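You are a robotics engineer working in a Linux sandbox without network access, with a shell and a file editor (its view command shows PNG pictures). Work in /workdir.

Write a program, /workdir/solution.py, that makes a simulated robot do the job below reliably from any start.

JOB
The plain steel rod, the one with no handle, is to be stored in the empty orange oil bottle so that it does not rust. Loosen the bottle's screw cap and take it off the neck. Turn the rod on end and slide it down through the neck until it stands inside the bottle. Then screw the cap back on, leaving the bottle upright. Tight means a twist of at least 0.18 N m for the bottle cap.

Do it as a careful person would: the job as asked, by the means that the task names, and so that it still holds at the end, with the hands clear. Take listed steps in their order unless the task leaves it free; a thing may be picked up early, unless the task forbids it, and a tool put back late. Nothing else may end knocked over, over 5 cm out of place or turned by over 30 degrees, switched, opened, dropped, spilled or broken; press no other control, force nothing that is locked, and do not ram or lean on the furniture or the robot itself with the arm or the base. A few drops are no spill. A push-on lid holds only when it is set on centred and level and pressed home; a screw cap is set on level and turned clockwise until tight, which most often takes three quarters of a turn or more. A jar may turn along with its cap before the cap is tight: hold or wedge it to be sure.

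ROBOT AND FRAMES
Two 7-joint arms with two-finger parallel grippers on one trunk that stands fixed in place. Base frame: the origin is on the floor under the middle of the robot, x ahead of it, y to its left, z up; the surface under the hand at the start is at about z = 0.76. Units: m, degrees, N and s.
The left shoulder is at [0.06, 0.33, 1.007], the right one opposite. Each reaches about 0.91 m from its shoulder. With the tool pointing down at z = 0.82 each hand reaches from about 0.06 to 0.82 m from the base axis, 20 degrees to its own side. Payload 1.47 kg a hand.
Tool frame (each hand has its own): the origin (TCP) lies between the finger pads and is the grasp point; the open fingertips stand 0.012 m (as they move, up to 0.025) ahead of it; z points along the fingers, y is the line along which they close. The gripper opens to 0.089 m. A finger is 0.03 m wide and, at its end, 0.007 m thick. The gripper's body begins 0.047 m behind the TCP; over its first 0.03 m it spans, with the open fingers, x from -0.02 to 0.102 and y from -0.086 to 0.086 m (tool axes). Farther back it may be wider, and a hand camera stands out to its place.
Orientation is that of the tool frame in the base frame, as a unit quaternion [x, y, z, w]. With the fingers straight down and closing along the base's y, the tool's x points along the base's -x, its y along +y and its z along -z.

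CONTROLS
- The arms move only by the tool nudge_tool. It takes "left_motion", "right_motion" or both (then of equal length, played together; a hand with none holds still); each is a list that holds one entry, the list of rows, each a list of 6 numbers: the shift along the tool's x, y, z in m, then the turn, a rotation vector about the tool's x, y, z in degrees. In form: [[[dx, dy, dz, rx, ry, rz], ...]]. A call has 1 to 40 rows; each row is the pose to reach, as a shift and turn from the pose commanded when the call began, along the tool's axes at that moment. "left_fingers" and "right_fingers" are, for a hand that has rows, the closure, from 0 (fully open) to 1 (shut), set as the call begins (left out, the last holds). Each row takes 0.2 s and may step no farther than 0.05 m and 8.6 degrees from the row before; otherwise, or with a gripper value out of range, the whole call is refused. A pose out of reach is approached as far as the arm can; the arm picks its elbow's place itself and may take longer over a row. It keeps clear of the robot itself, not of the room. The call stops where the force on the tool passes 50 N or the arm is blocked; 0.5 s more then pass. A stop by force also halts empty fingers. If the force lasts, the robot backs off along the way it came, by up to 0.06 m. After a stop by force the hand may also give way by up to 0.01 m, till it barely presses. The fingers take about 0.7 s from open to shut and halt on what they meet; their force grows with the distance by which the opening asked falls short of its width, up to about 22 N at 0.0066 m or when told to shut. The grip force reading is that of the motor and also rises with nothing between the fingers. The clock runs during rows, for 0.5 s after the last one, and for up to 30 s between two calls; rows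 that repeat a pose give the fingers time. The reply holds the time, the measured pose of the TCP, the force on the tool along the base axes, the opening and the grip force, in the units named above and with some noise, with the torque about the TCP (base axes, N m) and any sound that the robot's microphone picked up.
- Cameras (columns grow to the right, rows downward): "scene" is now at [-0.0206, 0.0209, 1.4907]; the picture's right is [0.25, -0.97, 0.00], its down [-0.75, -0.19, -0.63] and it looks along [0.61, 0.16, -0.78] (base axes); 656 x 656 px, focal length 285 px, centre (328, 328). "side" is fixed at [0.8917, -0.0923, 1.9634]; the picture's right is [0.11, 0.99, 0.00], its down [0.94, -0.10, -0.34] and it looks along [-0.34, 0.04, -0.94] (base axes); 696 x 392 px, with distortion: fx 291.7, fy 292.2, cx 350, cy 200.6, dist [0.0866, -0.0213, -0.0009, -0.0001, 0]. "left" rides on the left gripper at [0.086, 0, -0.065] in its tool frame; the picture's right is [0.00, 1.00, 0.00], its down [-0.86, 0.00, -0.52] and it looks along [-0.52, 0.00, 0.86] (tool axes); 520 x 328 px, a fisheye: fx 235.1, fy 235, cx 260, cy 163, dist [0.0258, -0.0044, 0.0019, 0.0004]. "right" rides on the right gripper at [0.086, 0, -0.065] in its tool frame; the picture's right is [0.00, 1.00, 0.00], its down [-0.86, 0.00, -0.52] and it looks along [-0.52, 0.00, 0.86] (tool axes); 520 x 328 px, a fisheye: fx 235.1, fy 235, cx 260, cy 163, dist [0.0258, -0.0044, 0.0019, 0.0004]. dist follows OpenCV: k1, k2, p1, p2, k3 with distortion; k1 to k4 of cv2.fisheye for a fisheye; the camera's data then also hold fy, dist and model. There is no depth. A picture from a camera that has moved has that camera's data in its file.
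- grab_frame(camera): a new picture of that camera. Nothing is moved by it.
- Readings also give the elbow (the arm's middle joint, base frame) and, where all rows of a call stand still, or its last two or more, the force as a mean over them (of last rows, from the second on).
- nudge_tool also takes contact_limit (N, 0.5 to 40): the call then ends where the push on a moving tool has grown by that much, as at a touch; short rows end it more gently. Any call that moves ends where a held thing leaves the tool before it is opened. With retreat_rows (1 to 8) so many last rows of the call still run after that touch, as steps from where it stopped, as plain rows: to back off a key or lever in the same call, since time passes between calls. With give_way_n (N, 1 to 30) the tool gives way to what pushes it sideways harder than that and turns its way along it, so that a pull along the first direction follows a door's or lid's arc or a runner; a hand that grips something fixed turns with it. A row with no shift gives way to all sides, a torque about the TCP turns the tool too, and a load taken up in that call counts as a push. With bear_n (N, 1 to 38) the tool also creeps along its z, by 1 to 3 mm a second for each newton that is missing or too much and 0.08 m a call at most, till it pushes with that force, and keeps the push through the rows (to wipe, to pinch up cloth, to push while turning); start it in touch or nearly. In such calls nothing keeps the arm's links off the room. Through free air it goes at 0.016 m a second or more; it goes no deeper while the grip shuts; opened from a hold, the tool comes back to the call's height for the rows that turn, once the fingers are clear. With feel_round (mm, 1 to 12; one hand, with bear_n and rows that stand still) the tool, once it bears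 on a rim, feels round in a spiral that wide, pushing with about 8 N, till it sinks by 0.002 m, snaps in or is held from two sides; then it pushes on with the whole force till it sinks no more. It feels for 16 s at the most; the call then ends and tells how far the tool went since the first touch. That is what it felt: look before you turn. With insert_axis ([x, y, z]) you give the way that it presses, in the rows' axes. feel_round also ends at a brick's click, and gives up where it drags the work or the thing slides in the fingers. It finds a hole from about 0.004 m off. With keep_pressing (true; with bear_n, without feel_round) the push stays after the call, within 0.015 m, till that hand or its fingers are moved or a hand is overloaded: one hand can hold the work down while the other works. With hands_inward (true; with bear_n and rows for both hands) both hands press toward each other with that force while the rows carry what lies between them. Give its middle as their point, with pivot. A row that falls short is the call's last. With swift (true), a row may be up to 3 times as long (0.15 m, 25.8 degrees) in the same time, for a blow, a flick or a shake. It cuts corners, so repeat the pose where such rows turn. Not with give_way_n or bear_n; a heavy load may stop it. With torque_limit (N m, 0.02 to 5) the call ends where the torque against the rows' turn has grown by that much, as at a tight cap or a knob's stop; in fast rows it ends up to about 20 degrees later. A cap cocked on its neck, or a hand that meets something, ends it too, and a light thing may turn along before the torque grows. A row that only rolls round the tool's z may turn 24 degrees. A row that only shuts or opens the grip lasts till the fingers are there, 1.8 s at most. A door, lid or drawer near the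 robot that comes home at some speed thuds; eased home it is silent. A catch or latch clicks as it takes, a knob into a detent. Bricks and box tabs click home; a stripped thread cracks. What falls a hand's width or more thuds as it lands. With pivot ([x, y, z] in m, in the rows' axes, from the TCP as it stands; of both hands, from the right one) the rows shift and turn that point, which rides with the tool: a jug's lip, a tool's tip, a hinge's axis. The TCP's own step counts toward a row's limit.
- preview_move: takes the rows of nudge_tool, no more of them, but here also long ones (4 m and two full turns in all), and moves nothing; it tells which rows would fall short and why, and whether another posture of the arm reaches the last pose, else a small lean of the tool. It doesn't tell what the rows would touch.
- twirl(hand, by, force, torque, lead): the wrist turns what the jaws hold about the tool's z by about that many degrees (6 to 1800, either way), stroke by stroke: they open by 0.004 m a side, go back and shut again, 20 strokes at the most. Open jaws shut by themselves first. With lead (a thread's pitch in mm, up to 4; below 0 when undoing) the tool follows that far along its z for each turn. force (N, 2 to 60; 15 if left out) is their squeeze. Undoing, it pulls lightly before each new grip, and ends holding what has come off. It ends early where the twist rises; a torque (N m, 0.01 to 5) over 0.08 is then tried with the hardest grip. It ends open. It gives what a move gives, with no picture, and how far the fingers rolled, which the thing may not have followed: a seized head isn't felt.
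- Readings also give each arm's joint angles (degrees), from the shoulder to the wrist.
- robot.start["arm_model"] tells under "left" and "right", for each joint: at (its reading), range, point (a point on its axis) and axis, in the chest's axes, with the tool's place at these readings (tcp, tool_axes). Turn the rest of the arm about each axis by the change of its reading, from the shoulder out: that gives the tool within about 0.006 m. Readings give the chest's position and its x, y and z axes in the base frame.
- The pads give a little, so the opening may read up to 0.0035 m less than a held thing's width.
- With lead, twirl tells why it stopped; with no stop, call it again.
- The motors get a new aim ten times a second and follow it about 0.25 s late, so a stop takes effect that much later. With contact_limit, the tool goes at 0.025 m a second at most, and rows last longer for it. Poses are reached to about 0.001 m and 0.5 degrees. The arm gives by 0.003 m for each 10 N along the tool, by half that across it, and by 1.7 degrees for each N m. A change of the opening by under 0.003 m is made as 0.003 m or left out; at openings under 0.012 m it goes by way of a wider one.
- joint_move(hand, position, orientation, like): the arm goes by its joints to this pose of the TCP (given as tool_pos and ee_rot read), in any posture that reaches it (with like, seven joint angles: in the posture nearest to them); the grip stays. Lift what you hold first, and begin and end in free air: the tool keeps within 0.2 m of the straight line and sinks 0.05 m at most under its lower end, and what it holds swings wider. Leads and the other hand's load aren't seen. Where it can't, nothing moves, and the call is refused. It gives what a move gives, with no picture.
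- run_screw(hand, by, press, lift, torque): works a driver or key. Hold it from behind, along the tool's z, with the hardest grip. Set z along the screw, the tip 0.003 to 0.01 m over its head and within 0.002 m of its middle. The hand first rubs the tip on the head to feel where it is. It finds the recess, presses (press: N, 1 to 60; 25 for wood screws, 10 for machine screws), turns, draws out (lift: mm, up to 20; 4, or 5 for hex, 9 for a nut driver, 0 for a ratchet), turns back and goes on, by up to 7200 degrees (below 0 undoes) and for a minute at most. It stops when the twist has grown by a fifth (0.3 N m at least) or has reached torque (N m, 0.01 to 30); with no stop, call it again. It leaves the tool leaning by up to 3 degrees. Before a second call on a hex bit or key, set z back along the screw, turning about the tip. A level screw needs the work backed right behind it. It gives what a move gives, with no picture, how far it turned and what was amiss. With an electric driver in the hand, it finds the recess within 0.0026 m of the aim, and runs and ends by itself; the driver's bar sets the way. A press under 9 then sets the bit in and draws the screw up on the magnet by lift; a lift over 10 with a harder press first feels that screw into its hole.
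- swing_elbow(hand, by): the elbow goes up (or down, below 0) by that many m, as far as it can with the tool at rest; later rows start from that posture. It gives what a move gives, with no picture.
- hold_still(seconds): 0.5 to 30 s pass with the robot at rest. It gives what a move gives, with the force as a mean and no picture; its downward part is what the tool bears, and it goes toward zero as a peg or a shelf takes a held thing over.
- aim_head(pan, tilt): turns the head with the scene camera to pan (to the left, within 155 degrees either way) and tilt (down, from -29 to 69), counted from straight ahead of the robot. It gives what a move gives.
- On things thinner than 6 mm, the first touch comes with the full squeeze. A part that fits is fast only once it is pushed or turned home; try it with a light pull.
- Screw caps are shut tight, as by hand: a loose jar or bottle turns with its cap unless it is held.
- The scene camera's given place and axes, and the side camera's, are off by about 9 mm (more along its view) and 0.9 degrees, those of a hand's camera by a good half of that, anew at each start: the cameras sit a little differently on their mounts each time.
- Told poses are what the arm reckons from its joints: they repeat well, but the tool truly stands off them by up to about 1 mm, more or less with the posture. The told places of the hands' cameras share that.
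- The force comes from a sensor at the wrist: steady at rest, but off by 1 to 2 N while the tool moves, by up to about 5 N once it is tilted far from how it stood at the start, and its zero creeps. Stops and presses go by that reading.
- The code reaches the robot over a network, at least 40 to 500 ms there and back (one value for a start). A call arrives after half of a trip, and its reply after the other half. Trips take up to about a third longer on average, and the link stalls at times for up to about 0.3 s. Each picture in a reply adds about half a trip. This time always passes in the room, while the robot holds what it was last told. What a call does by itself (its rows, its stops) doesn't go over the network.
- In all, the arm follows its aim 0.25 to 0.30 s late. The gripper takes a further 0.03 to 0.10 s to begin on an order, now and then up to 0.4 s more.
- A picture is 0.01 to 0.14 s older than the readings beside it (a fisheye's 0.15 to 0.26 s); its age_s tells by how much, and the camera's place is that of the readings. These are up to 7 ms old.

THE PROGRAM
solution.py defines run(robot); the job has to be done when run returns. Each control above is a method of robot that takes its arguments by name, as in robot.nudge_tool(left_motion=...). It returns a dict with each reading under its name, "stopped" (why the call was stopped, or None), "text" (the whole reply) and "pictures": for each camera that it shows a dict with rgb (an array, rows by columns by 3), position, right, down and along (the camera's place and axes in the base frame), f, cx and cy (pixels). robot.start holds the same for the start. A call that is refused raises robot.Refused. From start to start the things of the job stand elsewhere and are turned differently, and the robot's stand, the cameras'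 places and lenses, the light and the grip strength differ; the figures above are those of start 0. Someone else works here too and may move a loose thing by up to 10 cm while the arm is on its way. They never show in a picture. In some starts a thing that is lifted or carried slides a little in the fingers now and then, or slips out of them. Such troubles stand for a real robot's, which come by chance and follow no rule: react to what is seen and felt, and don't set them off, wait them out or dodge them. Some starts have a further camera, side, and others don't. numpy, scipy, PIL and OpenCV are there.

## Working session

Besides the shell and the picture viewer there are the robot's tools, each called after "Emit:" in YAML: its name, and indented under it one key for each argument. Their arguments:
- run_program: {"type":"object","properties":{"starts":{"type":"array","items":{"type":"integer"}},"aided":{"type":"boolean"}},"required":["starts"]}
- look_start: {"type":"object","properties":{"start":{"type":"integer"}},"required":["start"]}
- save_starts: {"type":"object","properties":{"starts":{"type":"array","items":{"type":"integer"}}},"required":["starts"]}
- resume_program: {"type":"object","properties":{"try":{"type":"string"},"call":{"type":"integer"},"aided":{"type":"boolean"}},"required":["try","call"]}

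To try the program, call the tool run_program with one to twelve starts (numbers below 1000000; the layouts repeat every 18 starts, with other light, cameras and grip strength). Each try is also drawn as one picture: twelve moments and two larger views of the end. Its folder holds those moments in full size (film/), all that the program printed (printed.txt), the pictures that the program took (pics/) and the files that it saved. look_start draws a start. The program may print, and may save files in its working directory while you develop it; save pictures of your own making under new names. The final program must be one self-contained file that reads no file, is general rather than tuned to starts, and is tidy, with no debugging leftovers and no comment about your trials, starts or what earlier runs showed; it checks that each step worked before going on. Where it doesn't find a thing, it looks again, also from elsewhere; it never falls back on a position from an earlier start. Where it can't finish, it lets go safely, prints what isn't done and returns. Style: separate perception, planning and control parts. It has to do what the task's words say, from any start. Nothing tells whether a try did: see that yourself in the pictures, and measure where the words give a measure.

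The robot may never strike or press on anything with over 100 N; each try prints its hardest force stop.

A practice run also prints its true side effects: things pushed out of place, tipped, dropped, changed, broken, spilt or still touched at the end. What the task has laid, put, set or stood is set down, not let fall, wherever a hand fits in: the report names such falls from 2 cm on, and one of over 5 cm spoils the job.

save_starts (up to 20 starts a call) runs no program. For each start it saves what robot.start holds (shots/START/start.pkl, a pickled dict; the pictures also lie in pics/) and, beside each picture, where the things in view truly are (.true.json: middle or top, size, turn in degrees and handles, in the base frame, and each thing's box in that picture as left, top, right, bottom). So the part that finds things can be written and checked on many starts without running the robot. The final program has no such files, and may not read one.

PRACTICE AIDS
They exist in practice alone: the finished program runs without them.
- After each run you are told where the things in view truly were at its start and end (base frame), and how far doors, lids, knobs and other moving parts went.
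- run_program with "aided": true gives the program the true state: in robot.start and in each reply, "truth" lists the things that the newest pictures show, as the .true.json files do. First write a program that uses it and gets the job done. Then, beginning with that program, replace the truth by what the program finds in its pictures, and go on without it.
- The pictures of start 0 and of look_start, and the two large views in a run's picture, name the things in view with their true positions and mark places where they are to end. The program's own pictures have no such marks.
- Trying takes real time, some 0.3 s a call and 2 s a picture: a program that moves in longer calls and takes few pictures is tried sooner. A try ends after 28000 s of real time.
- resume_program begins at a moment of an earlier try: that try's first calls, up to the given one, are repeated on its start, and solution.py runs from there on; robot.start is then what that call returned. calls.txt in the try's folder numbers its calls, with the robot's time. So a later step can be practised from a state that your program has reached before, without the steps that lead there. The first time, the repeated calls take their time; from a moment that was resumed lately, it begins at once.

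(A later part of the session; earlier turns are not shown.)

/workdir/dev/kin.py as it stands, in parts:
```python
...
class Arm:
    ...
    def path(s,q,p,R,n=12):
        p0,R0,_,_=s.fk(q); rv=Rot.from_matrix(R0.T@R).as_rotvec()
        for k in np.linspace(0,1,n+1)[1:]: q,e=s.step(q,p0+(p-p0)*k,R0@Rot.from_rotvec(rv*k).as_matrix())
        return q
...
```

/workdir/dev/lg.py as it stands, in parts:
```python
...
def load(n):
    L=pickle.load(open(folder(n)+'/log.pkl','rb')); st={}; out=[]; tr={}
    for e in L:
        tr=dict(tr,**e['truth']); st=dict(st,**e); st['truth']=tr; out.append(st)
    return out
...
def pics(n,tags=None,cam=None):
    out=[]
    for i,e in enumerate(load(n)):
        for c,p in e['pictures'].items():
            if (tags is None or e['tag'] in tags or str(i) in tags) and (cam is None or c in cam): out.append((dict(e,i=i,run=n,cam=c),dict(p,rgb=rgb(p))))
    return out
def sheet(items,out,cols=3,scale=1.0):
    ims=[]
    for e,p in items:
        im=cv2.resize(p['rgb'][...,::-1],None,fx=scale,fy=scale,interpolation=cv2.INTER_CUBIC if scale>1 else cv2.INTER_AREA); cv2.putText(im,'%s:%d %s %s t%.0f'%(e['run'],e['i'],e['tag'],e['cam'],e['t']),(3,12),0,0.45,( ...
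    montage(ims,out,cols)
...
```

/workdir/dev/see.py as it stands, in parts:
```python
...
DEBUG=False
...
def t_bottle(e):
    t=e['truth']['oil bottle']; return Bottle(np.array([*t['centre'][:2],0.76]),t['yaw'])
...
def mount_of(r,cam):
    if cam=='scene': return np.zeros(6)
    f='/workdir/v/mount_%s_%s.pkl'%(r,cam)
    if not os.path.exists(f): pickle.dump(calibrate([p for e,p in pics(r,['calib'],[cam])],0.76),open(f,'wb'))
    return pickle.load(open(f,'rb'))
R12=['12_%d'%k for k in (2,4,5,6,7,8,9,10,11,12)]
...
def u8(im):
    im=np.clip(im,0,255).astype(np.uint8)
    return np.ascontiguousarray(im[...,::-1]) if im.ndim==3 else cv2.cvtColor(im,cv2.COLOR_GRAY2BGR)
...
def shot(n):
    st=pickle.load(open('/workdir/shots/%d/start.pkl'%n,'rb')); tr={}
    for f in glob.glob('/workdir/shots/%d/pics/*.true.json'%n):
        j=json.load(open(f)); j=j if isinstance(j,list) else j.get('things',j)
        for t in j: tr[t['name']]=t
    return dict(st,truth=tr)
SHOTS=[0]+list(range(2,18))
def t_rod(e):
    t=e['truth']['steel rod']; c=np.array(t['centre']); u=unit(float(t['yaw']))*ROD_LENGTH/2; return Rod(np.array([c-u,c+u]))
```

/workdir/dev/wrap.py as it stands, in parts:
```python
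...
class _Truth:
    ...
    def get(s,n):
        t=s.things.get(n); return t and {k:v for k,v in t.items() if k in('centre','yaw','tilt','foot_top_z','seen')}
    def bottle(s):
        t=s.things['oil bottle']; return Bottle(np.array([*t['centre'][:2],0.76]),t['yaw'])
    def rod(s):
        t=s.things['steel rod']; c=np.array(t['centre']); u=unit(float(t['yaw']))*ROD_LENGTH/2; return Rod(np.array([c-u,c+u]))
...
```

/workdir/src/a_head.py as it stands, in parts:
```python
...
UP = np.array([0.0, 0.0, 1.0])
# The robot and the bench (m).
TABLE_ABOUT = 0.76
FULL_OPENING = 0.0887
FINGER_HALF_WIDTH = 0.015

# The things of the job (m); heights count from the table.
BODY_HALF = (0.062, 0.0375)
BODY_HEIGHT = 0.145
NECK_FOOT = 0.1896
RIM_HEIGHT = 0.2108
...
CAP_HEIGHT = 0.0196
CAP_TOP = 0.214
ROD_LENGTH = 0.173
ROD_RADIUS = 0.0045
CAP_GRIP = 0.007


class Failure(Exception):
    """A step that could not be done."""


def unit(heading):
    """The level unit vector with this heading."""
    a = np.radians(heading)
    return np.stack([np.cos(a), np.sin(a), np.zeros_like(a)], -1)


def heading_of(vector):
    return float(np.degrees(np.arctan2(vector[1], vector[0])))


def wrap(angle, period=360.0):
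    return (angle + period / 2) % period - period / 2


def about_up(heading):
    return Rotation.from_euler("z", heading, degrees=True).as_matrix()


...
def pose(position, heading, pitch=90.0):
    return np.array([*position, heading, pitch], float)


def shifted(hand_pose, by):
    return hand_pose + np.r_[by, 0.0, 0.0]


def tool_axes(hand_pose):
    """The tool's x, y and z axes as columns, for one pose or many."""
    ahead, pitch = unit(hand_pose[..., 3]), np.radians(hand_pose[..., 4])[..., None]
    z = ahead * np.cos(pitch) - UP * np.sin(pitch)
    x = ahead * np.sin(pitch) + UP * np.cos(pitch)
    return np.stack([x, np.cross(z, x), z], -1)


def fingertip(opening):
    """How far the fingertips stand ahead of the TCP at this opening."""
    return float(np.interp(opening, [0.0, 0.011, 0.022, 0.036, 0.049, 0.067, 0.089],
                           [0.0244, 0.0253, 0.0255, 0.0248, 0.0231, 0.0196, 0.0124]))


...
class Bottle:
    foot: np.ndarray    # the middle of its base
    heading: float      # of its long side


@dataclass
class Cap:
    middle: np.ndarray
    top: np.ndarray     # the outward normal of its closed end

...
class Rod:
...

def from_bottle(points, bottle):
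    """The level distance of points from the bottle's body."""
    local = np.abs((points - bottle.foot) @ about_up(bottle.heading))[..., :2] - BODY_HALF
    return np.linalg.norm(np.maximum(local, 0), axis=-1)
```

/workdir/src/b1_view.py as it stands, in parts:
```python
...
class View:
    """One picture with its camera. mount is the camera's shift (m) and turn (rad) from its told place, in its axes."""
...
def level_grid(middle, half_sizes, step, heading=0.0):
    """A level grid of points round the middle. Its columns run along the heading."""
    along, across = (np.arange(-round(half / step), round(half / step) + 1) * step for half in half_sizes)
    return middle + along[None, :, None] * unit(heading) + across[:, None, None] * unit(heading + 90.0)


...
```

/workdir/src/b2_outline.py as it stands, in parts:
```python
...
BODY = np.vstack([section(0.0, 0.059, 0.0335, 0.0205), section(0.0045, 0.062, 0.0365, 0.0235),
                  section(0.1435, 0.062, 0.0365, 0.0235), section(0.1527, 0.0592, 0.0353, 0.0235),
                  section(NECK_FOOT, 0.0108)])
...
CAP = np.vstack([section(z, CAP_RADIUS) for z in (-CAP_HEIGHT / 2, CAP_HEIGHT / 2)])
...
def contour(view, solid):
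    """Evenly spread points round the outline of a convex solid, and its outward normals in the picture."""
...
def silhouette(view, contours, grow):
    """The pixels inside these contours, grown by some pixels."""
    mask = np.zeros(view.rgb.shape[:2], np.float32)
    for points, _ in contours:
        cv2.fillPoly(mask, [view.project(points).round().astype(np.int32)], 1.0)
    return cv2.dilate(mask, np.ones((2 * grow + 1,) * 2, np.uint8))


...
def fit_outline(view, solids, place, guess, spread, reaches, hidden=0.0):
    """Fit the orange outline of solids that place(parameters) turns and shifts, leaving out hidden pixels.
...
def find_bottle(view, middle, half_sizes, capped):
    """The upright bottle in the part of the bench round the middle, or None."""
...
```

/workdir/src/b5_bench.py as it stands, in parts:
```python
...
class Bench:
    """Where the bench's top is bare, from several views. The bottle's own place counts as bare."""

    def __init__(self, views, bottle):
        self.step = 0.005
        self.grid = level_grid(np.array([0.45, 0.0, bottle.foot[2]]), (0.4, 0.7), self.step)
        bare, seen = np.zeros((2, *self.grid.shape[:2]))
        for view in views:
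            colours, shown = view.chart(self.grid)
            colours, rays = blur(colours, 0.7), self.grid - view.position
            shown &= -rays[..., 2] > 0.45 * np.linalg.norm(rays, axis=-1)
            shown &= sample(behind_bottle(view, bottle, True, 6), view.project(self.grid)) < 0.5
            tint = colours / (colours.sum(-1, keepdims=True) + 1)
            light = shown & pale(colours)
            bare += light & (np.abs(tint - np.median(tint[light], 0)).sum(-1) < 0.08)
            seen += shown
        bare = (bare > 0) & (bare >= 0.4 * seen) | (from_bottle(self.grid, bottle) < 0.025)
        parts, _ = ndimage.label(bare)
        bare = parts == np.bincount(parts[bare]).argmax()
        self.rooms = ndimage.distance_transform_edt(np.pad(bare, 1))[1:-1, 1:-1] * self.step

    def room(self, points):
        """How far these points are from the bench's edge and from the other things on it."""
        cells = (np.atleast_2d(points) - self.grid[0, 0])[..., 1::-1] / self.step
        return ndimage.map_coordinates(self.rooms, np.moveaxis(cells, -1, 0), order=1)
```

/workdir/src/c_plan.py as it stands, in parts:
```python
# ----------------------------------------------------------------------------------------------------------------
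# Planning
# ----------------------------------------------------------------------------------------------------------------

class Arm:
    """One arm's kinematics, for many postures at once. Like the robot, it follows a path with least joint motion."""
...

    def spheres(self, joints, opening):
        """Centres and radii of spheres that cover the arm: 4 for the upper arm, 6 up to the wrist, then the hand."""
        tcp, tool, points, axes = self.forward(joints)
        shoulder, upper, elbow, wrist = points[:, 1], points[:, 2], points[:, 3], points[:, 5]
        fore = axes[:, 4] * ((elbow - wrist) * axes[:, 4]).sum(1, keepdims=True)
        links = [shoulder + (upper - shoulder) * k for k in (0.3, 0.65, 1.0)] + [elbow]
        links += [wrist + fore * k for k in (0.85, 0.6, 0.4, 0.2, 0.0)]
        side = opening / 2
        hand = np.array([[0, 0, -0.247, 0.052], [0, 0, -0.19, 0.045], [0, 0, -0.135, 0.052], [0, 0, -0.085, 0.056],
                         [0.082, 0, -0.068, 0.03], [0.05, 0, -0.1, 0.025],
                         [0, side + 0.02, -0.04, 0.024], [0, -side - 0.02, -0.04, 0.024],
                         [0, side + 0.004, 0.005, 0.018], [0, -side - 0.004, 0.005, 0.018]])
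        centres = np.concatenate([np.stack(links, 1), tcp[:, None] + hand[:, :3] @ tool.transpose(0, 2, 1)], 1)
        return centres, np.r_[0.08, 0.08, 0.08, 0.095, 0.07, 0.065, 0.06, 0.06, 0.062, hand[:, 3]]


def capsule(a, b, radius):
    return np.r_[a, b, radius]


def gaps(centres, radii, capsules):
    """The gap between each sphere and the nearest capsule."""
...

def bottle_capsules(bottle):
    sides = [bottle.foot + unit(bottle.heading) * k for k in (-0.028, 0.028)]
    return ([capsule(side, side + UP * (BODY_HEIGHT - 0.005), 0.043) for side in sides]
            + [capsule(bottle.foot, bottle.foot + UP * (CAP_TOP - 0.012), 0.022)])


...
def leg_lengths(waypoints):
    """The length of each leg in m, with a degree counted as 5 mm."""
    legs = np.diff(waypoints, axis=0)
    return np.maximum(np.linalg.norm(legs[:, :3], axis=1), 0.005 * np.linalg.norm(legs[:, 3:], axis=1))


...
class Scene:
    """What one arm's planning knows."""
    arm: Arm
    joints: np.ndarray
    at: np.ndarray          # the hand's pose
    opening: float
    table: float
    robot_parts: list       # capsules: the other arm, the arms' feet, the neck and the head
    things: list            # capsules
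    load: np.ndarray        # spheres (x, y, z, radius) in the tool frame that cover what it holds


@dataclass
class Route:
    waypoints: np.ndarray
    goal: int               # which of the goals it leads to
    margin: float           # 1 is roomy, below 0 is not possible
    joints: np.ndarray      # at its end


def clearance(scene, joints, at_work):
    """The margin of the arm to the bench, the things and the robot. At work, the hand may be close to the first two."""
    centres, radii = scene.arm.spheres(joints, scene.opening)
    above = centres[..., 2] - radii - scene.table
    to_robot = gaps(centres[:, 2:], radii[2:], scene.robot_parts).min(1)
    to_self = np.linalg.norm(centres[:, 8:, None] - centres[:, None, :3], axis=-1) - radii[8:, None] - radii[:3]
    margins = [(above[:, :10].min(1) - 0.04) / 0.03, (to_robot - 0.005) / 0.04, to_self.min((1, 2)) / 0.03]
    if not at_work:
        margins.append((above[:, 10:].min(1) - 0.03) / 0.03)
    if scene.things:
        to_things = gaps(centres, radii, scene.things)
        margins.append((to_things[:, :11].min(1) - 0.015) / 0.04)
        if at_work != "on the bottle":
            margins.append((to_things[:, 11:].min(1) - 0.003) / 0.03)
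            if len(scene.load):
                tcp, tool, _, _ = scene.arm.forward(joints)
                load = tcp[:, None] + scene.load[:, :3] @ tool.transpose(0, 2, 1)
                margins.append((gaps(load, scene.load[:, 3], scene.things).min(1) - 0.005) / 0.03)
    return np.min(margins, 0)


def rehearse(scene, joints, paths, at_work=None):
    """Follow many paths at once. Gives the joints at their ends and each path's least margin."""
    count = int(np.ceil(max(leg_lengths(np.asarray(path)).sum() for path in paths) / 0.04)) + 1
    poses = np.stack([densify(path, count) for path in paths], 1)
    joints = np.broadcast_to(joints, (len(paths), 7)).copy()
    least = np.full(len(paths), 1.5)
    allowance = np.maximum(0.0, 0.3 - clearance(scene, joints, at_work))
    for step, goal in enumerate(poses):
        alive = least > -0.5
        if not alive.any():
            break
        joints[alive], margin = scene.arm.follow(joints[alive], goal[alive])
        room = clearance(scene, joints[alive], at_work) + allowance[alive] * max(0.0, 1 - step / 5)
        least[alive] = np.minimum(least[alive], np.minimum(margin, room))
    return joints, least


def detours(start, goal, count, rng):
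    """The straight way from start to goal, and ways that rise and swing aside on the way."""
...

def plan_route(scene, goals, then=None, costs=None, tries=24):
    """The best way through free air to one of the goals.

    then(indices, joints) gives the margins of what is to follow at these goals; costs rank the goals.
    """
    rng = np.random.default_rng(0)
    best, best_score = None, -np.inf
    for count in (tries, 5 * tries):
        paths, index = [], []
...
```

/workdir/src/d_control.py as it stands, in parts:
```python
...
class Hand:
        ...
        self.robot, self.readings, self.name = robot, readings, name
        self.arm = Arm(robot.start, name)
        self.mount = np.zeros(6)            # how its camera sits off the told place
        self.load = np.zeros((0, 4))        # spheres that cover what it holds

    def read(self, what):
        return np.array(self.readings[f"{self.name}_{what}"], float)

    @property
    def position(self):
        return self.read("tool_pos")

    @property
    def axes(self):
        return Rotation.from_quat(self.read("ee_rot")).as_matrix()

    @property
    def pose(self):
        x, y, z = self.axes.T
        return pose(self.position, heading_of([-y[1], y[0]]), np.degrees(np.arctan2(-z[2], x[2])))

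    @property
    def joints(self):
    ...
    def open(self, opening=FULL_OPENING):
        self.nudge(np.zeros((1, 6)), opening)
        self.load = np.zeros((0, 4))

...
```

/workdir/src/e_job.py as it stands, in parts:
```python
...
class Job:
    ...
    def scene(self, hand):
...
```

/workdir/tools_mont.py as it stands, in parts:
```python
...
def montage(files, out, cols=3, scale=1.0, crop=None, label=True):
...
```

View /workdir/start0/pics/000_scene.png

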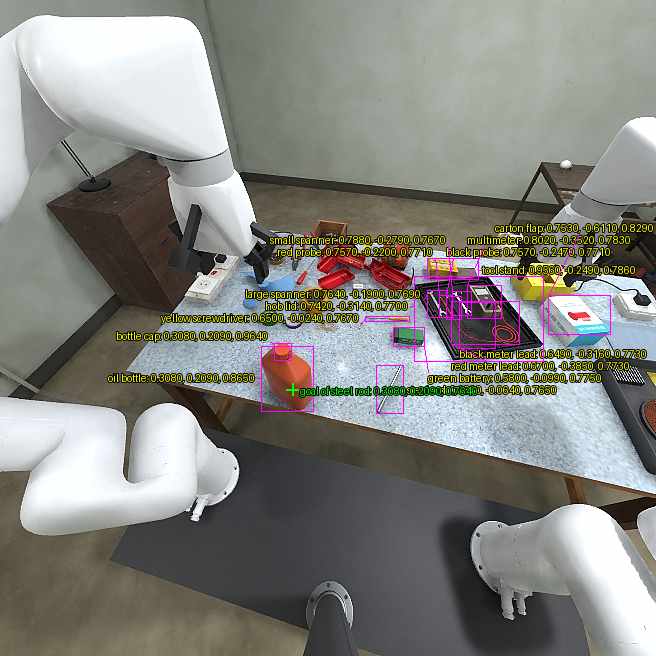

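```bash
cd /workdir && cat dev/t_plan.py; cat runs/011_start2/log.txt | cut -c1-260 | head -60; cat > /tmp/q.py <<'E'
import sys; sys.path.insert(0,'/workdir/dev')
from see import *
for n in SHOTS:
    s=shot(n); b=t_bottle(s); r=t_rod(s); pts=np.linspace(*r.ends,20)
    near=[(k,np.round(t.get('centre',t.get('top',[0,0,0])),2).tolist(),round(t['size'][2],2) if 'size' in t else None) for k,t in s['truth'].items() if k not in('oil bottle','bottle cap','steel rod') and t.get('centre',[9])[0]<0.66 and abs(t['centre'][1])<.5]
    print(n,b.foot[:2].round(2),round(b.heading),r.ends[:,:2].round(2).tolist(),'gap %.3f'%from_bottle(pts,b).min(),[(k[:12],c[:2],h) for k,c,h in near if c[0]<.6])
E
python3 /tmp/q.py
```

```text
import sys,time,pickle,json,glob
src=open('src/a_head.py').read()+open('src/c_plan.py').read(); exec(src)
np.set_printoptions(precision=2,suppress=True,linewidth=170)
def fixed(arms): 
    return [capsule(a.shoulder-UP*0.27,a.shoulder,0.065) for a in arms.values()]+[capsule([-0.1,0,0.7],[-0.1,0,1.5],0.035),capsule([-0.08,0,1.52],[-0.08,0,1.52],0.1)]
st=pickle.load(open('shots/0/start.pkl','rb')); arms={h:Arm(st,h) for h in('left','right')}
for pos in [(0.308,0.209),(0.441,0.265),(0.389,0.083),(0.285,-0.048),(0.473,-0.034),(0.388,-0.147),(0.279,0.142),(0.5,0.33),(0.3,-0.22),(0.55,0.1)]:
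    out=[]; t=time.time()
    for h in range(30,166,15):
        b=Bottle(np.array([*pos,0.76]),h)
        sc=Scene(arms['right'],np.radians(st['right_joint angles']),pose(st['right_tool_pos'],180),0.0887,0.76,fixed(arms),bottle_capsules(b),np.zeros((0,4)))
        g=pose(b.foot+UP*0.125-unit(h)*0.04,h,0); pre=shifted(g,-unit(h)*0.1)
        r=plan_route(sc,[pre],followed_by(sc,[[pre,g]],'on the bottle'))
        out.append('%4.1f'%r.margin if r else '   .')
        if h==90 and r: q=np.degrees(r.joints)
    print(pos,' '.join(out),q.round(0),round(time.time()-t,1))
print(list(range(30,166,15)))
[3] home [  66.9  -57.1  -46.3  119.6  -38.6  103.7 -153.4] [ 62.73   -53.7711 -45.7527 120.053  -36.068  101.0262 -76.4637]
[6] home [ 60.4 -51.7 -45.3 120.3 -34.6  99.6 -78.1]
[10] home [  12.2  -30.6  -20.5  122.9  -10.2   86.2 -105.1] [ 62.681  -53.8086 -45.7149 120.0877 -36.0612 101.0444 -76.4256]
[12] home [ 60.2 -52.1 -45.3 120.4 -34.5  99.5 -78. ]
[55] turn (0.9962683597984187, np.int64(100)) 51.0
[65] cap width 0.0344
[81] route right 1.0 [-0. -1. -0.  0. -1. -0.  1.] [ 107.1  -92.9 -107.1  140.3   -1.5   32.3 -106.2]
[91] hold 0.0736
[119] ['fingers rolled: -300.0', 'strokes: 3', 'stopped: it has come off its thread and is still held'] [  0.3889   0.0835   0.9893 110.6167  90.1305] 0.034
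[136]    reply nudge_tool ['stopped in row 20 (left hand): the force on the tool changed by as much as was asked; the commanded pose now l']
[136] cap down True [ 0.3707  0.2831  0.7847  0.3438 90.0003] 0.0337
[166]    reply nudge_tool ['stopped in row 19 (right hand): the force on the tool changed by as much as was asked; the commanded pose now ']
[166] touch True [  0.1991  -0.0522   0.785  177.1358  90.0057]
[169] rod width 0.0078 end 1
[188] route right 0.5 [-0.  1. -0. -0.  0.  0.  0.] [132.3 -60.6 -78.7 113.2  33.3  52.2 -93.2]
[188] hang [  0.3999   0.0645   1.1849 120.0875  -0.2321] 0.007 {'centre': [0.386, 0.088, 1.095], 'yaw': -65.0, 'tilt': 93, 'foot_top_z': [1.008, 1.182], 'seen': 188.4}
[196]    reply nudge_tool ['stopped in row 9 (right hand): the held thing left the tool; the commanded pose is now the measured one']
[196] ROD FAIL the right hand did not get where it was sent (stopped in row 9 (right hand): the held thing left the tool; the commanded pose is now the measured one) [  0.4      0.0636   1.0468 120.0796   1.4199] {'centre': [0.36, 0.111, 1.023], 'yaw': 133.0, 
[197]    reply nudge_tool ['heard: thud']
[208] ROD FAIL the right hand has no free way [ 0.3877  0.0674  1.1342 59.9022 90.0151] {'centre': [0.388, 0.068, 0.834], 'yaw': 114.0, 'tilt': 86, 'foot_top_z': [0.764, 0.904], 'seen': 208.0}
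[216] ROD FAIL the right hand has no free way [ 0.3885  0.0684  1.1343 60.2573 89.8434] {'centre': [0.388, 0.068, 0.834], 'yaw': 114.0, 'tilt': 86, 'foot_top_z': [0.764, 0.904], 'seen': 216.1}
[225] ROD FAIL the right hand has no free way [ 0.3876  0.0681  1.1343 59.7462 90.2706] {'centre': [0.388, 0.068, 0.834], 'yaw': 114.0, 'tilt': 86, 'foot_top_z': [0.764, 0.904], 'seen': 225.4}
[237] route right 0.99 [ 0.  1.  0.  0.  1. -0. -1.] [ 106.7  -94.4 -107.2  140.2   -3.8   32.4 -104.4]
[237] bottle moved
[247] hold 0.0736
[256] cap width 0.034
[258]    reply nudge_tool ['stopped in row 7 (left hand): the held thing left the tool; the commanded pose is now the measured one']
[258] Traceback (most recent call last):
  File "solution.py", line 637, in run
    try: _run(_Proxy(robot))
         ~~~~^^^^^^^^^^^^^^^
  File "solution.py", line 602, in run
    Job(robot).do()
    ~~~~~~~~~~~~~^^
  File "solution.py", line 526, in do
    left.move(shifted(left.pose, UP * 0.05), step=0.01); TAG('capcarry'); left.look()
    ~~~~~~~~~^^^^^^^^^^^^^^^^^^^^^^^^^^^^^^^^^^^^^^^^^^
  File "solution.py", line 380, in move
    raise Failure(f"the {self.name} hand did not get where it was sent ({stopped or 'out of reach'})")
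<run_path>.Failure: the left hand did not get where it was sent (stopped in row 7 (left hand): the held thing left the tool; the commanded pose is now the measured one)

0 [0.31 0.21] -113 [[0.31, -0.04], [0.47, -0.09]] gap 0.176 [('green batter', [0.58, -0.1], 0.03)]
2 [0.39 0.08] 49 [[0.37, -0.06], [0.2, -0.05]] gap 0.073 [('green batter', [0.53, -0.15], 0.03), ('glass fuse', [0.55, 0.04], 0.01), ('spirit pad t', [0.51, 0.24], 0.02)]
3 [0.44 0.13] 34 [[0.32, -0.18], [0.32, -0.01]] gap 0.117 [('green batter', [0.58, -0.05], 0.03)]
4 [ 0.35 -0.05] -39 [[0.33, -0.27], [0.5, -0.27]] gap 0.158 []
5 [0.44 0.26] -96 [[0.42, -0.24], [0.27, -0.33]] gap 0.445 [('insulating t', [0.56, 0.37], 0.02), ('spirit pad t', [0.56, 0.28], 0.02)]
6 [ 0.47 -0.03] -1 [[0.41, -0.34], [0.36, -0.17]] gap 0.114 []
7 [ 0.39 -0.15] 101 [[0.27, 0.01], [0.28, -0.17]] gap 0.061 [('spirit pad t', [0.56, 0.24], 0.02), ('green batter', [0.58, -0.15], 0.03), ('insulating t', [0.56, 0.32], 0.02)]
8 [ 0.28 -0.05] -157 [[0.44, -0.3], [0.36, -0.46]] gap 0.258 [('glass fuse', [0.55, 0.04], 0.01), ('green batter', [0.53, -0.15], 0.03), ('spirit pad t', [0.51, 0.24], 0.02)]
9 [0.32 0.22] -73 [[0.38, -0.14], [0.44, 0.02]] gap 0.167 [('insulating t', [0.56, 0.37], 0.02), ('green batter', [0.58, -0.1], 0.03), ('spirit pad t', [0.56, 0.28], 0.02)]
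10 [0.33 0.14] 11 [[0.4, -0.04], [0.57, -0.07]] gap 0.159 [('spirit pad t', [0.56, 0.24], 0.02), ('insulating t', [0.56, 0.32], 0.02)]
11 [0.33 0.06] -111 [[0.27, -0.23], [0.39, -0.1]] gap 0.100 []
12 [0.32 0.05] -3 [[0.41, -0.34], [0.33, -0.18]] gap 0.199 [('green batter', [0.58, -0.15], 0.03), ('spirit pad t', [0.56, 0.24], 0.02), ('insulating t', [0.56, 0.32], 0.02)]
13 [0.28 0.14] 115 [[0.32, -0.12], [0.26, -0.28]] gap 0.195 [('green batter', [0.53, -0.1], 0.03), ('glass fuse', [0.55, 0.09], 0.01), ('spirit pad t', [0.51, 0.28], 0.02)]
14 [0.39 0.16] 29 [[0.39, -0.32], [0.31, -0.17]] gap 0.269 [('green batter', [0.53, -0.15], 0.03)]
15 [0.39 0.03] -93 [[0.46, -0.27], [0.43, -0.1]] gap 0.067 []
16 [0.37 0.11] -89 [[0.43, -0.2], [0.28, -0.12]] gap 0.176 [('spirit pad t', [0.51, 0.24], 0.02), ('insulating t', [0.5, 0.32], 0.02), ('green batter', [0.53, -0.15], 0.03), ('glass fuse', [0.55, 0.04], 0.01)]
17 [0.33 0.2 ] -111 [[0.36, -0.28], [0.44, -0.13]] gap 0.275 [('green batter', [0.58, -0.1], 0.03), ('spirit pad t', [0.56, 0.28], 0.02), ('insulating t', [0.56, 0.37], 0.02)]
```

```bash
cd /workdir && cp src/e_job.py dev/old_job.py && python3 - <<'E'
import re
p='src/a_head.py'; s=open(p).read()
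s=s.replace('''FINGER_HALF_WIDTH = 0.015
''','''FINGER_HALF_WIDTH = 0.015
FINGERTIP = 0.025           # ahead of the TCP, with the fingers nearly shut
HEAD_PIVOT = np.array([-0.1, 0.0, 1.53])
WORK_AREA = np.array([0.38, 0.0, TABLE])
''').replace('TABLE_ABOUT = 0.76','TABLE = 0.76')
s=s.replace('''CAP_GRIP = 0.007
''','''
# How they are held (m).
HOLD_HEIGHT = 0.125         # of the right hand on the bottle
HOLD_SHORT = 0.037          # its TCP stays this far short of the bottle's axis
CAP_GRIP = 0.007            # the left TCP over the cap's top
ROD_BITE = 0.02             # how much of the rod's end lies between the fingers
ROD_AHEAD = 0.021           # where the held rod crosses the tool's z
ROD_HANG = FINGER_HALF_WIDTH + ROD_LENGTH - ROD_BITE
BODY_WIDTHS = (0.068, 0.079)
NECK_WIDTHS = (0.023, 0.038)
CAP_WIDTHS = (0.031, 0.038)
ROD_WIDTHS = (0.004, 0.013)
''')
s=s.replace('''    """A step that could not be done."""
''','''    """A step that could not be done."""


class NoWay(Failure):
    """A place that a hand can't get to."""
''')
s=re.sub(r'def fingertip.*?\n\n\n','',s,flags=re.S)
s=s.replace('''    heading: float      # of its long side
''','''    heading: float      # of its long side

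    def distance(self, points):
        """The level distance of points from its body."""
        local = np.abs((points - self.foot) @ about_up(self.heading))[..., :2] - BODY_HALF
        return np.linalg.norm(np.maximum(local, 0), axis=-1)
''')
s=s[:s.index('\n\n\ndef from_bottle')].rstrip()+'''

    @property
    def points(self):
        return np.linspace(*self.ends, 9)

'''
s=s.replace('''def shifted(hand_pose, by):''','''def on_table(point):
    return np.array([point[0], point[1], TABLE])


def shifted(hand_pose, by):''')
open(p,'w').write(s)

p='src/b5_bench.py'; s=open(p).read()
s=s.replace('''    """Where the bench's top is bare, from several views. The bottle's own place counts as bare."""

    def __init__(self, views, bottle):
        self.step = 0.005
        self.grid = level_grid(np.array([0.45, 0.0, bottle.foot[2]]), (0.4, 0.7), self.step)''','''    """Where the bench's top is bare, from several views. The bottle's own place counts as bare."""

    def __init__(self, views, bottle):
        self.step = 0.005
        self.grid = level_grid(WORK_AREA, (0.35, 0.7), self.step)''')
s=s.replace('(from_bottle(self.grid, bottle) < 0.025)','(bottle.distance(self.grid) < 0.025)')
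open(p,'w').write(s)
E
sed -i 's/from_bottle(pts,b)/b.distance(pts)/' /tmp/q.py
cat > /tmp/q2.py <<'E'
import sys; sys.path.insert(0,'/workdir/dev')
from see import *
ims=[]
for r in R12:
    its=pics(r,['calib','rodhigh','over']); B=Bench([View(p,mount_of(r,e['cam'])) for e,p in its],t_bottle(its[0][0]))
    im=u8(np.where(B.rooms>0,80+B.rooms*1200,0))
    for q in t_rod(its[0][0]).ends:
        c=((q-B.grid[0,0])/B.step).astype(int); cv2.circle(im,(int(c[0]),int(c[1])),2,(0,0,255),-1)
    q=t_bottle(its[0][0]).foot; c=((q-B.grid[0,0])/B.step).astype(int); cv2.circle(im,(int(c[0]),int(c[1])),6,(0,128,255),1)
    ims.append(np.ascontiguousarray(im[::-1]))
montage(ims,'v/a.png',10,1.2)
E
python3 /tmp/q2.py; grep -n "steel rod\|tight\|turn " runs/011_start3/log.txt | cut -c1-330 | head; tail -12 runs/011_start3/log.txt | cut -c1-400
```

```text
5:[53] turn (1.099995554208049, np.int64(100)) 66.0
31:[298] turn None [ 0.4441  0.128   0.9809 20.0357 90.3384] [0.   0.1  0.03] [-4.   0.5  3.9]
32:[304] turn None [  0.4442   0.1289   0.9798 -79.6992  89.9266] [0.2  0.03 0.03] [-3.1  0.9  3.4]
34:[308] turn stopped in row 16 (left hand): the torque grew by the amount asked; the commanded pose is now the measured one [   0.4444    0.1282    0.979  -140.3764   90.    ] [-0.04 -0.06 -0.21] [-0.7  0.3 -0.2]
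[267] route left 0.51 [ 2. -0. -1.  0. -1. -0.  1.] [ 27.6  -9.5   0.  113.4   0.4  76.2 147.4]
[267] {'centre': [0.439, 0.13, 1.034], 'yaw': -168.0, 'tilt': 0, 'foot_top_z': [1.024, 1.044], 'seen': 267.2} {'centre': [0.44, 0.129, 0.865], 'yaw': 101.0, 'tilt': 0, 'foot_top_z': [0.76, 0.971], 'seen': 267.2} [  0.4403   0.1294   1.0508 119.8991  90.0729]
[275] seat False [  0.4401   0.129    0.982  119.8994  90.0991]
[292] ['head pan, tilt: [13.4, 43.1]'] [  0.4441   0.1281   0.9821 119.9985  90.0573] [-4.3  1.4  5.7]
[298] turn None [ 0.4441  0.128   0.9809 20.0357 90.3384] [0.   0.1  0.03] [-4.   0.5  3.9]
[304] turn None [  0.4442   0.1289   0.9798 -79.6992  89.9266] [0.2  0.03 0.03] [-3.1  0.9  3.4]
[308]    reply nudge_tool ['stopped in row 16 (left hand): the torque grew by the amount asked; the commanded pose is now the measured one']
[308] turn stopped in row 16 (left hand): the torque grew by the amount asked; the commanded pose is now the measured one [   0.4444    0.1282    0.979  -140.3764   90.    ] [-0.04 -0.06 -0.21] [-0.7  0.3 -0.2]
[308] {'centre': [0.443, 0.128, 0.964], 'yaw': -66.0, 'tilt': 0, 'foot_top_z': [0.954, 0.974], 'seen': 307.6} {'centre': [0.443, 0.128, 0.865], 'yaw': 101.0, 'tilt': 0, 'foot_top_z': [0.76, 0.971], 'seen': 307.6}
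[320] ['fingers rolled: 1.0', 'strokes: 2', 'stopped: the twist at the wrist rose to the torque asked for'] [   0.4448    0.1282    0.9789 -149.5099   89.8895] 0.0512
[320] {'centre': [0.444, 0.128, 0.964], 'yaw': -77.0, 'tilt': 0, 'foot_top_z': [0.954, 0.974], 'seen': 319.9} {'centre': [0.444, 0.128, 0.865], 'yaw': 100.0, 'tilt': 0, 'foot_top_z': [0.76, 0.971], 'seen': 319.9}
[330] route left 0.98 [ 0. -0. -0.  0. -0.  0. -0.] [ 33.8  -8.6  -5.6 115.8  -0.9  72.8 -91.2]
```

View /workdir/v/a.png

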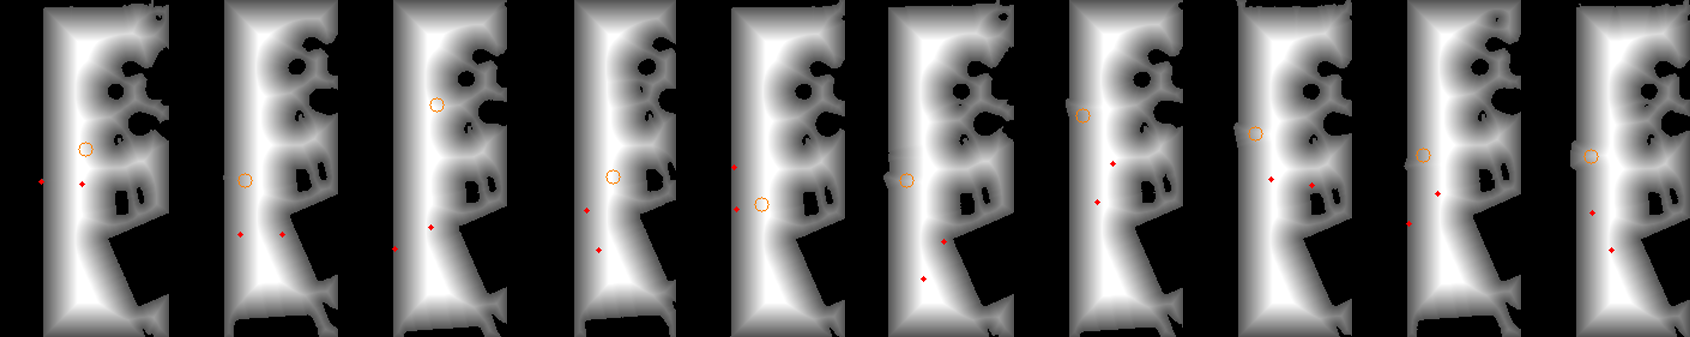

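```bash
cd /workdir && python3 - <<'E'
p='src/c_plan.py'; s=open(p).read()
s=s.replace('# Planning\n','# Planning: free ways for an arm\n')
s=s.replace('''    table: float
    robot_parts: list       # capsules: the other arm, the arms' feet, the neck and the head
    things: list            # capsules
    load: np.ndarray        # spheres (x, y, z, radius) in the tool frame that cover what it holds
''','''    load: np.ndarray        # spheres (x, y, z, radius) in the tool frame that cover what it holds
    trunk: list             # capsules
    other_arm: list         # capsules
    bottle: Bottle          # None until it is found
''')
a=s.index('def clearance'); b=s.index('def rehearse')
s=s[:a]+'''def clearance(scene, joints, at_work):
    """The margin of the arm to the robot, the table and the bottle. at_work names what the hand may be close to."""
    centres, radii = scene.arm.spheres(joints, scene.opening, scene.load)
    above = centres[..., 2] - radii - (TABLE if scene.bottle else TABLE + CAP_TOP)
    to_robot = gaps(centres[:, 2:], radii[2:], scene.trunk + scene.other_arm).min(1)
    to_self = np.linalg.norm(centres[:, 8:, None] - centres[:, None, :3], axis=-1) - radii[8:, None] - radii[:3]
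    margins = [(to_robot - 0.005) / 0.04, to_self.min((1, 2)) / 0.03, (above[:, :10].min(1) - 0.04) / 0.03]
    if at_work != "table":
        margins.append((above[:, 10:].min(1) - 0.02) / 0.03)
    if scene.bottle:
        to_bottle = gaps(centres, radii, bottle_capsules(scene.bottle))
        margins.append((to_bottle[:, :11].min(1) - 0.015) / 0.04)
        if at_work != "bottle":
            margins.append((to_bottle[:, 11:].min(1) - 0.003) / 0.025)
    return np.min(margins, 0)


'''+s[b:]
s=s.replace('''    def spheres(self, joints, opening):
        """Centres and radii of spheres that cover the arm: 4 for the upper arm, 6 up to the wrist, then the hand."""''','''    def spheres(self, joints, opening, load):
        """Centres and radii of spheres that cover the upper arm (4), the rest up to the wrist (6), the hand and its load."""''')
s=s.replace('''[0, side + 0.004, 0.005, 0.018], [0, -side - 0.004, 0.005, 0.018]])''','''[0, side + 0.004, 0.005, 0.018], [0, -side - 0.004, 0.005, 0.018], *load])''')
s=s.replace('''def bottle_capsules(bottle):''','''def trunk_capsules(arms):
    """The arms' feet, the neck and the head."""
    feet = [capsule(arm.shoulder - UP * 0.27, arm.shoulder, 0.065) for arm in arms]
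    return feet + [capsule(on_table(HEAD_PIVOT), HEAD_PIVOT, 0.035), capsule(HEAD_PIVOT, HEAD_PIVOT, 0.115)]


def bottle_capsules(bottle):''')
a=s.index('def plan_route')
s=s[:a]+'''def plan_route(scene, paths, at_work=None, costs=None):
    """The best way through free air to the start of one of the paths, from which the arm can go on along it, or None."""
    rng = np.random.default_rng(0)
    best = None
    for count, enough in ((1, 0.9), (24, 0.45), (120, 0.0)):
        ways, index = [], []
        for number, (goal, *_) in enumerate(paths):
            nearest = scene.at[3] + wrap(goal[3] - scene.at[3])
            for heading in (nearest - 360, nearest, nearest + 360):
                if abs(heading - scene.at[3]) < 390:
                    ways += detours(scene.at, pose(goal[:3], heading, goal[4]), count, rng)
                    index += [number] * count
        index = np.array(index)
        joints, margin = rehearse(scene, scene.joints, ways)
        free = np.flatnonzero(margin > 0)
        if len(free):
            joints[free], onward = rehearse(scene, joints[free], [paths[i] for i in index[free]], at_work)
            margin[free] = np.minimum(margin[free], onward)
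        score = np.minimum(margin, 1.0) - 0.15 * np.array([leg_lengths(way).sum() for way in ways])
        score -= 0 if costs is None else np.asarray(costs)[index]
        k = np.where(margin > 0, score, -np.inf).argmax()
        if margin[k] > 0 and (best is None or score[k] > best.score):
            best = Route(ways[k], int(index[k]), margin[k], score[k], joints[k])
        if best and best.margin > enough:
            break
    return best
'''
s=s.replace('''    goal: int               # which of the goals it leads to
    margin: float           # 1 is roomy, below 0 is not possible
    joints: np.ndarray      # at its end
''','''    path: int               # which of the paths it leads to
    margin: float           # 1 is roomy, below 0 is not possible
    score: float
    joints: np.ndarray      # at that path's end
''')
s=s.replace("    load: np.ndarray        # spheres","    load: list              # spheres")
open(p,'w').write(s)
E
cat > src/c_reach.py <<'E'

# ----------------------------------------------------------------------------------------------------------------
# Planning: grips and places
# ----------------------------------------------------------------------------------------------------------------

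HEADINGS = np.arange(0.0, 360.0, 30.0)
HOLD_HEADINGS = np.arange(70.0, 141.0, 10.0)
CAP_LOAD = [[0.0, 0.0, CAP_GRIP + CAP_HEIGHT / 2, 0.02]]
ROD_LOAD = [[-x, 0.0, ROD_AHEAD, 0.006] for x in np.linspace(0.03, ROD_HANG, 8)]


def backed(hand_pose, distance):
    """The pose drawn back along its fingers."""
    return shifted(hand_pose, -tool_axes(hand_pose)[:, 2] * distance)


def turned(hand_pose, by):
    return hand_pose + [0.0, 0.0, 0.0, by, 0.0]


def top_grip(bottle, heading):
    """The grip from above on the bottle's cap, or on its bare neck."""
    return pose(bottle.foot + UP * (CAP_TOP + CAP_GRIP), heading)


def side_grip(bottle):
    """The level grip across the bottle's body, from its end on the robot's right."""
    heading = 100 + wrap(bottle.heading - 100, 180)
    return pose(bottle.foot + UP * HOLD_HEIGHT - unit(heading) * HOLD_SHORT, heading, 0)


def holdable(scene, bottle):
    """The bottle turned, no more than is needed, so that the arm can hold it; or None."""
    best, best_margin = None, 0.0
    for turn in sorted([0.0, *wrap(HOLD_HEADINGS - bottle.heading, 180)], key=abs):
        choice = Bottle(bottle.foot, bottle.heading + turn)
        grip = side_grip(choice)
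        if HOLD_HEADINGS[0] - 1 < grip[3] < HOLD_HEADINGS[-1] + 1:
            route = plan_route(replace(scene, bottle=choice, other_arm=[]), [[backed(grip, 0.1), grip]], "bottle")
            if route and route.margin > best_margin + 0.05:
                best, best_margin = choice, route.margin
            if best_margin > 0.7:
                break
    return best


def moved_aside(bottle, bench, points):
    """The bottle at a bare place nearby that leaves a hand room round the points."""
    shifts = level_grid(np.zeros(3), (0.12, 0.12), 0.01).reshape(-1, 3)
    ways = shifts[:, None] * np.linspace(0, 1, 7)[:, None]
    gap = bottle.distance(points - ways[:, :, None]).min(2)
    room = bench.room(bottle.foot + ways).clip(0, 0.08)
    free = (gap >= gap[:, :1] - 0.002).all(1) & (room >= room[:, :1] - 0.005).all(1)
    score = gap[:, -1].clip(0, 0.11) - 0.3 * np.linalg.norm(shifts, axis=1)
    return Bottle(bottle.foot + shifts[np.where(free, score, -np.inf).argmax()], bottle.heading)


def parking_spot(bottle, bench, rod):
    """A bare spot for the cap, to the left of the bottle and well inside the bench's edge."""
    spots = level_grid(on_table([0.38, bottle.foot[1] + 0.2]), (0.1, 0.12), 0.01).reshape(-1, 3)
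    gap = np.minimum(bottle.distance(spots), np.linalg.norm(spots[:, None] - rod.points, axis=-1).min(1))
    score = bench.room(spots).clip(0, 0.12) + 2 * gap.clip(0, 0.125) - 0.2 * np.linalg.norm(spots - bottle.foot, axis=1)
    return spots[score.argmax()]


def cap_grip(middle, heading, pitch=90.0):
    """The grip across the cap with this middle that keeps the fingertips off the table."""
    slant = np.radians(pitch)
    room = middle[2] - TABLE - 0.002 - FINGER_HALF_WIDTH * abs(np.cos(slant))
    return backed(pose(middle, heading, pitch), max(CAP_GRIP + CAP_HEIGHT / 2, FINGERTIP - room / np.sin(slant)))


def righting_grips(cap):
    """Grips on a cap that is not upright, each with the pitch at which to set it down a quarter turn nearer to that."""
    if cap.top[2] < -0.5:
        return [(cap_grip(cap.middle, heading, 112), 30) for heading in HEADINGS]
    heading = heading_of(cap.top)
    return [(cap_grip(cap.middle, heading + turn, pitch), last)
            for turn, pitch, last in ((0, 112, 35), (180, 45, 115), (0, 92, 32))]


def rod_grip(rod, end):
    """The grip from above on one end of the lying rod, with the rod behind the tool's x."""
    heading = heading_of(rod.ends[end] - rod.ends[1 - end])
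    return pose(on_table(rod.ends[end]) + unit(heading) * (FINGER_HALF_WIDTH - ROD_BITE) + UP * FINGERTIP, heading)


def insertions(bottle):
    """Paths that lower the hanging rod from over the bottle's mouth until the fingers are at its rim."""
    rim = bottle.foot + UP * RIM_HEIGHT
    return [[pose(rim + UP * height - unit(heading) * ROD_AHEAD, heading, 0)
             for height in (ROD_HANG + 0.04, FINGER_HALF_WIDTH)] for heading in (75.0, 90.0, 105.0, 120.0)]


def best_rod_end(scene, rod, bench):
    """The end by which the arm can best take the rod and then put it in, or None. The thick end holds better."""
    scores = {}
    for end in (0, 1):
        grip = rod_grip(rod, end)
        there = plan_route(scene, [[backed(grip, 0.12), grip, backed(grip, 0.06)]], "table")
        loaded = there and replace(scene, joints=there.joints, at=backed(grip, 0.06), opening=0.01, load=ROD_LOAD)
        onward = loaded and plan_route(loaded, insertions(scene.bottle), "bottle")
        if onward:
            room = bench.room(grip[:3])[0]
            scores[end] = min(there.margin, onward.margin, 0.7) + 15 * min(room, 0.04) - 0.15 * end
    return max(scores, key=scores.get, default=None)
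E
cat > /tmp/t_end.py <<'E'
import sys,time; sys.path.insert(0,'/workdir/dev')
import see
from see import *
for f in sorted(glob.glob('/workdir/src/c*.py')): exec(compile(open(f).read(),f,'exec'))
st=shot(0); arms={h:Arm(st,h) for h in('left','right')}
q=np.radians([60.2,-52.1,-45.3,120.4,-34.5,99.5,-78.])
c,r=arms['left'].spheres(q[None],.089,[]); other=[capsule(a,a,b) for a,b in zip(c[0],r)]
rng=np.random.default_rng(int(sys.argv[1]))
class B:
    def room(s,p): return [.1]
for k in range(int(sys.argv[2])):
    s=shot(SHOTS[k%17]); b=t_bottle(s); b.heading=100.; rod=t_rod(s)
    if int(sys.argv[1]):
        m=rod.ends.mean(0)+np.r_[rng.uniform(-.07,.07,2),0]; u=unit(rng.uniform(0,360))*ROD_LENGTH/2; rod=Rod(np.array([m+u,m-u]))
        if b.distance(rod.points).min()<.01: continue
    sc=Scene(arms['right'],q,pose([.38,-.42,1.09],100),.04,[],trunk_capsules(arms.values()),other,b); out=[]; t=time.time()
    for end in (0,1):
        grip=rod_grip(rod,end); there=plan_route(sc,[[backed(grip,.12),grip,backed(grip,.06)]],'table')
        on=there and plan_route(replace(sc,joints=there.joints,at=backed(grip,.06),opening=.01,load=ROD_LOAD),insertions(b),'bottle')
        out.append('h%4d gap %.2f: %s %s'%(grip[3],b.distance(grip[:3]),there and '%.2f'%there.margin,on and '%.2f len %.1f p%d'%(on.margin,leg_lengths(on.waypoints).sum(),on.path)))
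    print(SHOTS[k%17],'%-42s | %-42s'%tuple(out),round(time.time()-t,1))
E
python3 /tmp/t_end.py 0 17; python3 /tmp/t_end.py 1 17
```

```text
0 h 163 gap 0.18: 1.15 0.71 len 0.6 p3       | h -17 gap 0.27: 1.50 0.71 len 0.8 p2       1.0
2 h  -2 gap 0.08: 0.40 0.71 len 0.7 p0       | h 177 gap 0.17: 1.06 0.71 len 0.7 p2       1.4
3 h -90 gap 0.26: 0.98 0.71 len 1.0 p0       | h  90 gap 0.12: 1.50 0.71 len 0.5 p0       1.1
4 h-179 gap 0.16: 1.17 0.71 len 0.7 p3       | h   0 gap 0.20: 1.31 0.71 len 0.8 p1       1.0
5 h  31 gap 0.44: 1.00 0.71 len 0.7 p0       | h-149 gap 0.54: 0.39 0.71 len 1.2 p2       1.8
6 h -73 gap 0.24: 1.42 0.71 len 0.9 p0       | h 107 gap 0.11: 0.93 0.71 len 0.5 p3       1.3
7 h  91 gap 0.12: 1.11 0.71 len 0.6 p3       | h -88 gap 0.07: 0.15 0.71 len 1.3 p1       1.7
8 h  61 gap 0.23: 0.69 0.71 len 0.6 p3       | h-118 gap 0.35: 1.31 0.71 len 1.3 p2       1.3
9 h-111 gap 0.30: 1.50 0.71 len 1.2 p2       | h  68 gap 0.17: 1.50 0.71 len 0.6 p3       1.0
10 h 172 gap 0.14: 1.02 0.71 len 0.6 p3       | h  -8 gap 0.24: 1.50 0.71 len 0.9 p1       0.9
11 h-134 gap 0.21: 0.69 0.71 len 0.8 p3       | h  46 gap 0.11: 1.50 0.71 len 0.6 p0       1.1
12 h -62 gap 0.33: 1.36 0.71 len 0.9 p0       | h 117 gap 0.18: 1.14 0.71 len 0.5 p3       1.1
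13 h  71 gap 0.21: 1.26 0.71 len 0.6 p1       | h-109 gap 0.35: None None                  1.2
14 h -61 gap 0.41: 1.39 0.71 len 1.0 p1       | h 118 gap 0.27: 1.08 0.71 len 0.6 p3       1.1
15 h -80 gap 0.24: 1.50 0.71 len 1.0 p0       | h 100 gap 0.08: None None                  1.3
16 h -29 gap 0.25: 1.50 0.71 len 0.8 p0       | h 151 gap 0.18: 1.13 0.71 len 0.6 p3       1.0
17 h-119 gap 0.41: 1.04 0.71 len 1.2 p1       | h  61 gap 0.28: 1.18 0.71 len 0.6 p1       1.1
0 h  51 gap 0.12: 1.50 0.71 len 0.7 p1       | h-128 gap 0.21: 1.50 0.71 len 0.9 p3       0.8
2 h 152 gap 0.10: 1.00 0.71 len 0.6 p3       | h -27 gap 0.14: 1.50 0.71 len 0.8 p0       1.0
3 h-162 gap 0.23: 1.30 0.71 len 0.7 p3       | h  17 gap 0.15: 1.50 0.71 len 0.6 p0       0.9
4 h-166 gap 0.15: 0.48 0.71 len 0.7 p3       | h  13 gap 0.12: 1.25 0.71 len 0.7 p1       1.0
5 h 109 gap 0.39: 0.93 0.65 len 1.0 p1       | h -70 gap 0.53: 0.83 0.71 len 1.1 p1       1.3
6 h 145 gap 0.21: 0.91 0.71 len 0.7 p3       | h -34 gap 0.25: 1.08 0.71 len 0.8 p0       1.2
7 h -89 gap 0.12: 0.33 0.66 len 1.1 p1       | h  90 gap 0.12: 1.18 0.71 len 0.6 p3       1.6
8 h  -6 gap 0.31: 1.07 0.71 len 0.8 p2       | h 173 gap 0.26: 0.61 0.71 len 0.7 p2       1.2
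9 h-165 gap 0.22: 1.46 0.71 len 0.7 p3       | h  14 gap 0.26: 1.50 0.71 len 0.7 p2       0.8
10 h -10 gap 0.26: 1.50 0.71 len 0.8 p0       | h 169 gap 0.17: 1.14 0.71 len 0.6 p3       0.9
11 h-135 gap 0.27: 0.45 0.71 len 0.8 p3       | h  44 gap 0.16: 1.13 0.71 len 0.6 p0       1.0
12 h -29 gap 0.30: 1.49 0.71 len 0.8 p0       | h 150 gap 0.19: 1.31 0.71 len 0.6 p3       1.0
13 h 165 gap 0.27: None None                  | h -14 gap 0.30: 0.60 0.71 len 0.8 p1       1.3
14 h -53 gap 0.38: 0.78 0.71 len 0.9 p1       | h 126 gap 0.28: 0.53 0.71 len 0.6 p3       1.4
15 h -57 gap 0.27: 1.50 0.71 len 0.9 p0       | h 122 gap 0.12: 0.49 0.71 len 0.8 p1       1.3
16 h -88 gap 0.28: 1.08 0.71 len 1.0 p0       | h  91 gap 0.12: 0.25 0.71 len 0.8 p3       2.1
17 h-114 gap 0.37: 0.66 0.71 len 1.1 p0       | h  65 gap 0.23: 1.48 0.71 len 0.6 p1       1.2
```

```bash
cd /workdir && cat >> src/b2_outline.py <<'E'


def cap_height(view, bottle):
    """How high the top of the cap on the neck stands over the table, from a view level with it, or None."""
    body = silhouette(view, [contour(view, BODY @ about_up(bottle.heading).T + bottle.foot)], 3)
    middle, share = fit_outline(view, [CAP], lambda p: (np.eye(3), p), bottle.foot + UP * (CAP_TOP - CAP_HEIGHT / 2),
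                                [0.002, 0.002, 0.01], (12, 6, 3, 2), body)
    if DEBUG: print('on neck %.2f' % share, end=' ')
    return middle[2] + CAP_HEIGHT / 2 - TABLE if share > 0.4 else None
E
cat > /tmp/t.py <<'E'
import sys; sys.path.insert(0,'/workdir/dev')
import see
from see import *
see.DEBUG=True
its=[]
for r,mr in (('9_0','9_0'),('11_2','12_2'),('11_3','11_3')):
    for e,p in pics(r,['held','capon','tight'],['right']):
        v=View(p,mount_of(mr,'right')); b=t_bottle(e); f=find_bottle(v,b.foot,(.1,.1),True)
        print(r,e['i'],e['tag'],cap_height(v,f or b),e['truth']['bottle cap']['foot_top_z'],f and (f.foot-b.foot)*1000); its.append((e,p))
sheet(its,'v/a.png',3,1.0)
E
python3 /tmp/t.py
```

```text
[277, 381, 270] 0.9622844827586207 0.0002481879713633456
share 0.68 on neck 0.86 9_0 40 held 0.21351292896797158 [0.954, 0.974] [1.3058 1.0213 0.    ]
share 0.67 on neck 0.77 11_2 43 held 0.21415329046702158 [0.954, 0.974] [ 1.2794 -1.0135  0.    ]
share 0.44 on neck 0.59 11_2 123 held 0.21071613415472235 [0.76, 0.78] None
[195, 233, 257] 0.5970802919708029 0.0007741513749709181Traceback (most recent call last):
  File "/tmp/t.py", line 8, in <module>
    v=View(p,mount_of(mr,'right')); b=t_bottle(e); f=find_bottle(v,b.foot,(.1,.1),True)
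  File "/workdir/src/b1_view.py", line 13, in __init__
    self.position = np.asarray(picture["position"]) + told @ mount[:3]
                                                             ~~~~~^^^^
TypeError: 'NoneType' object is not subscriptable
```

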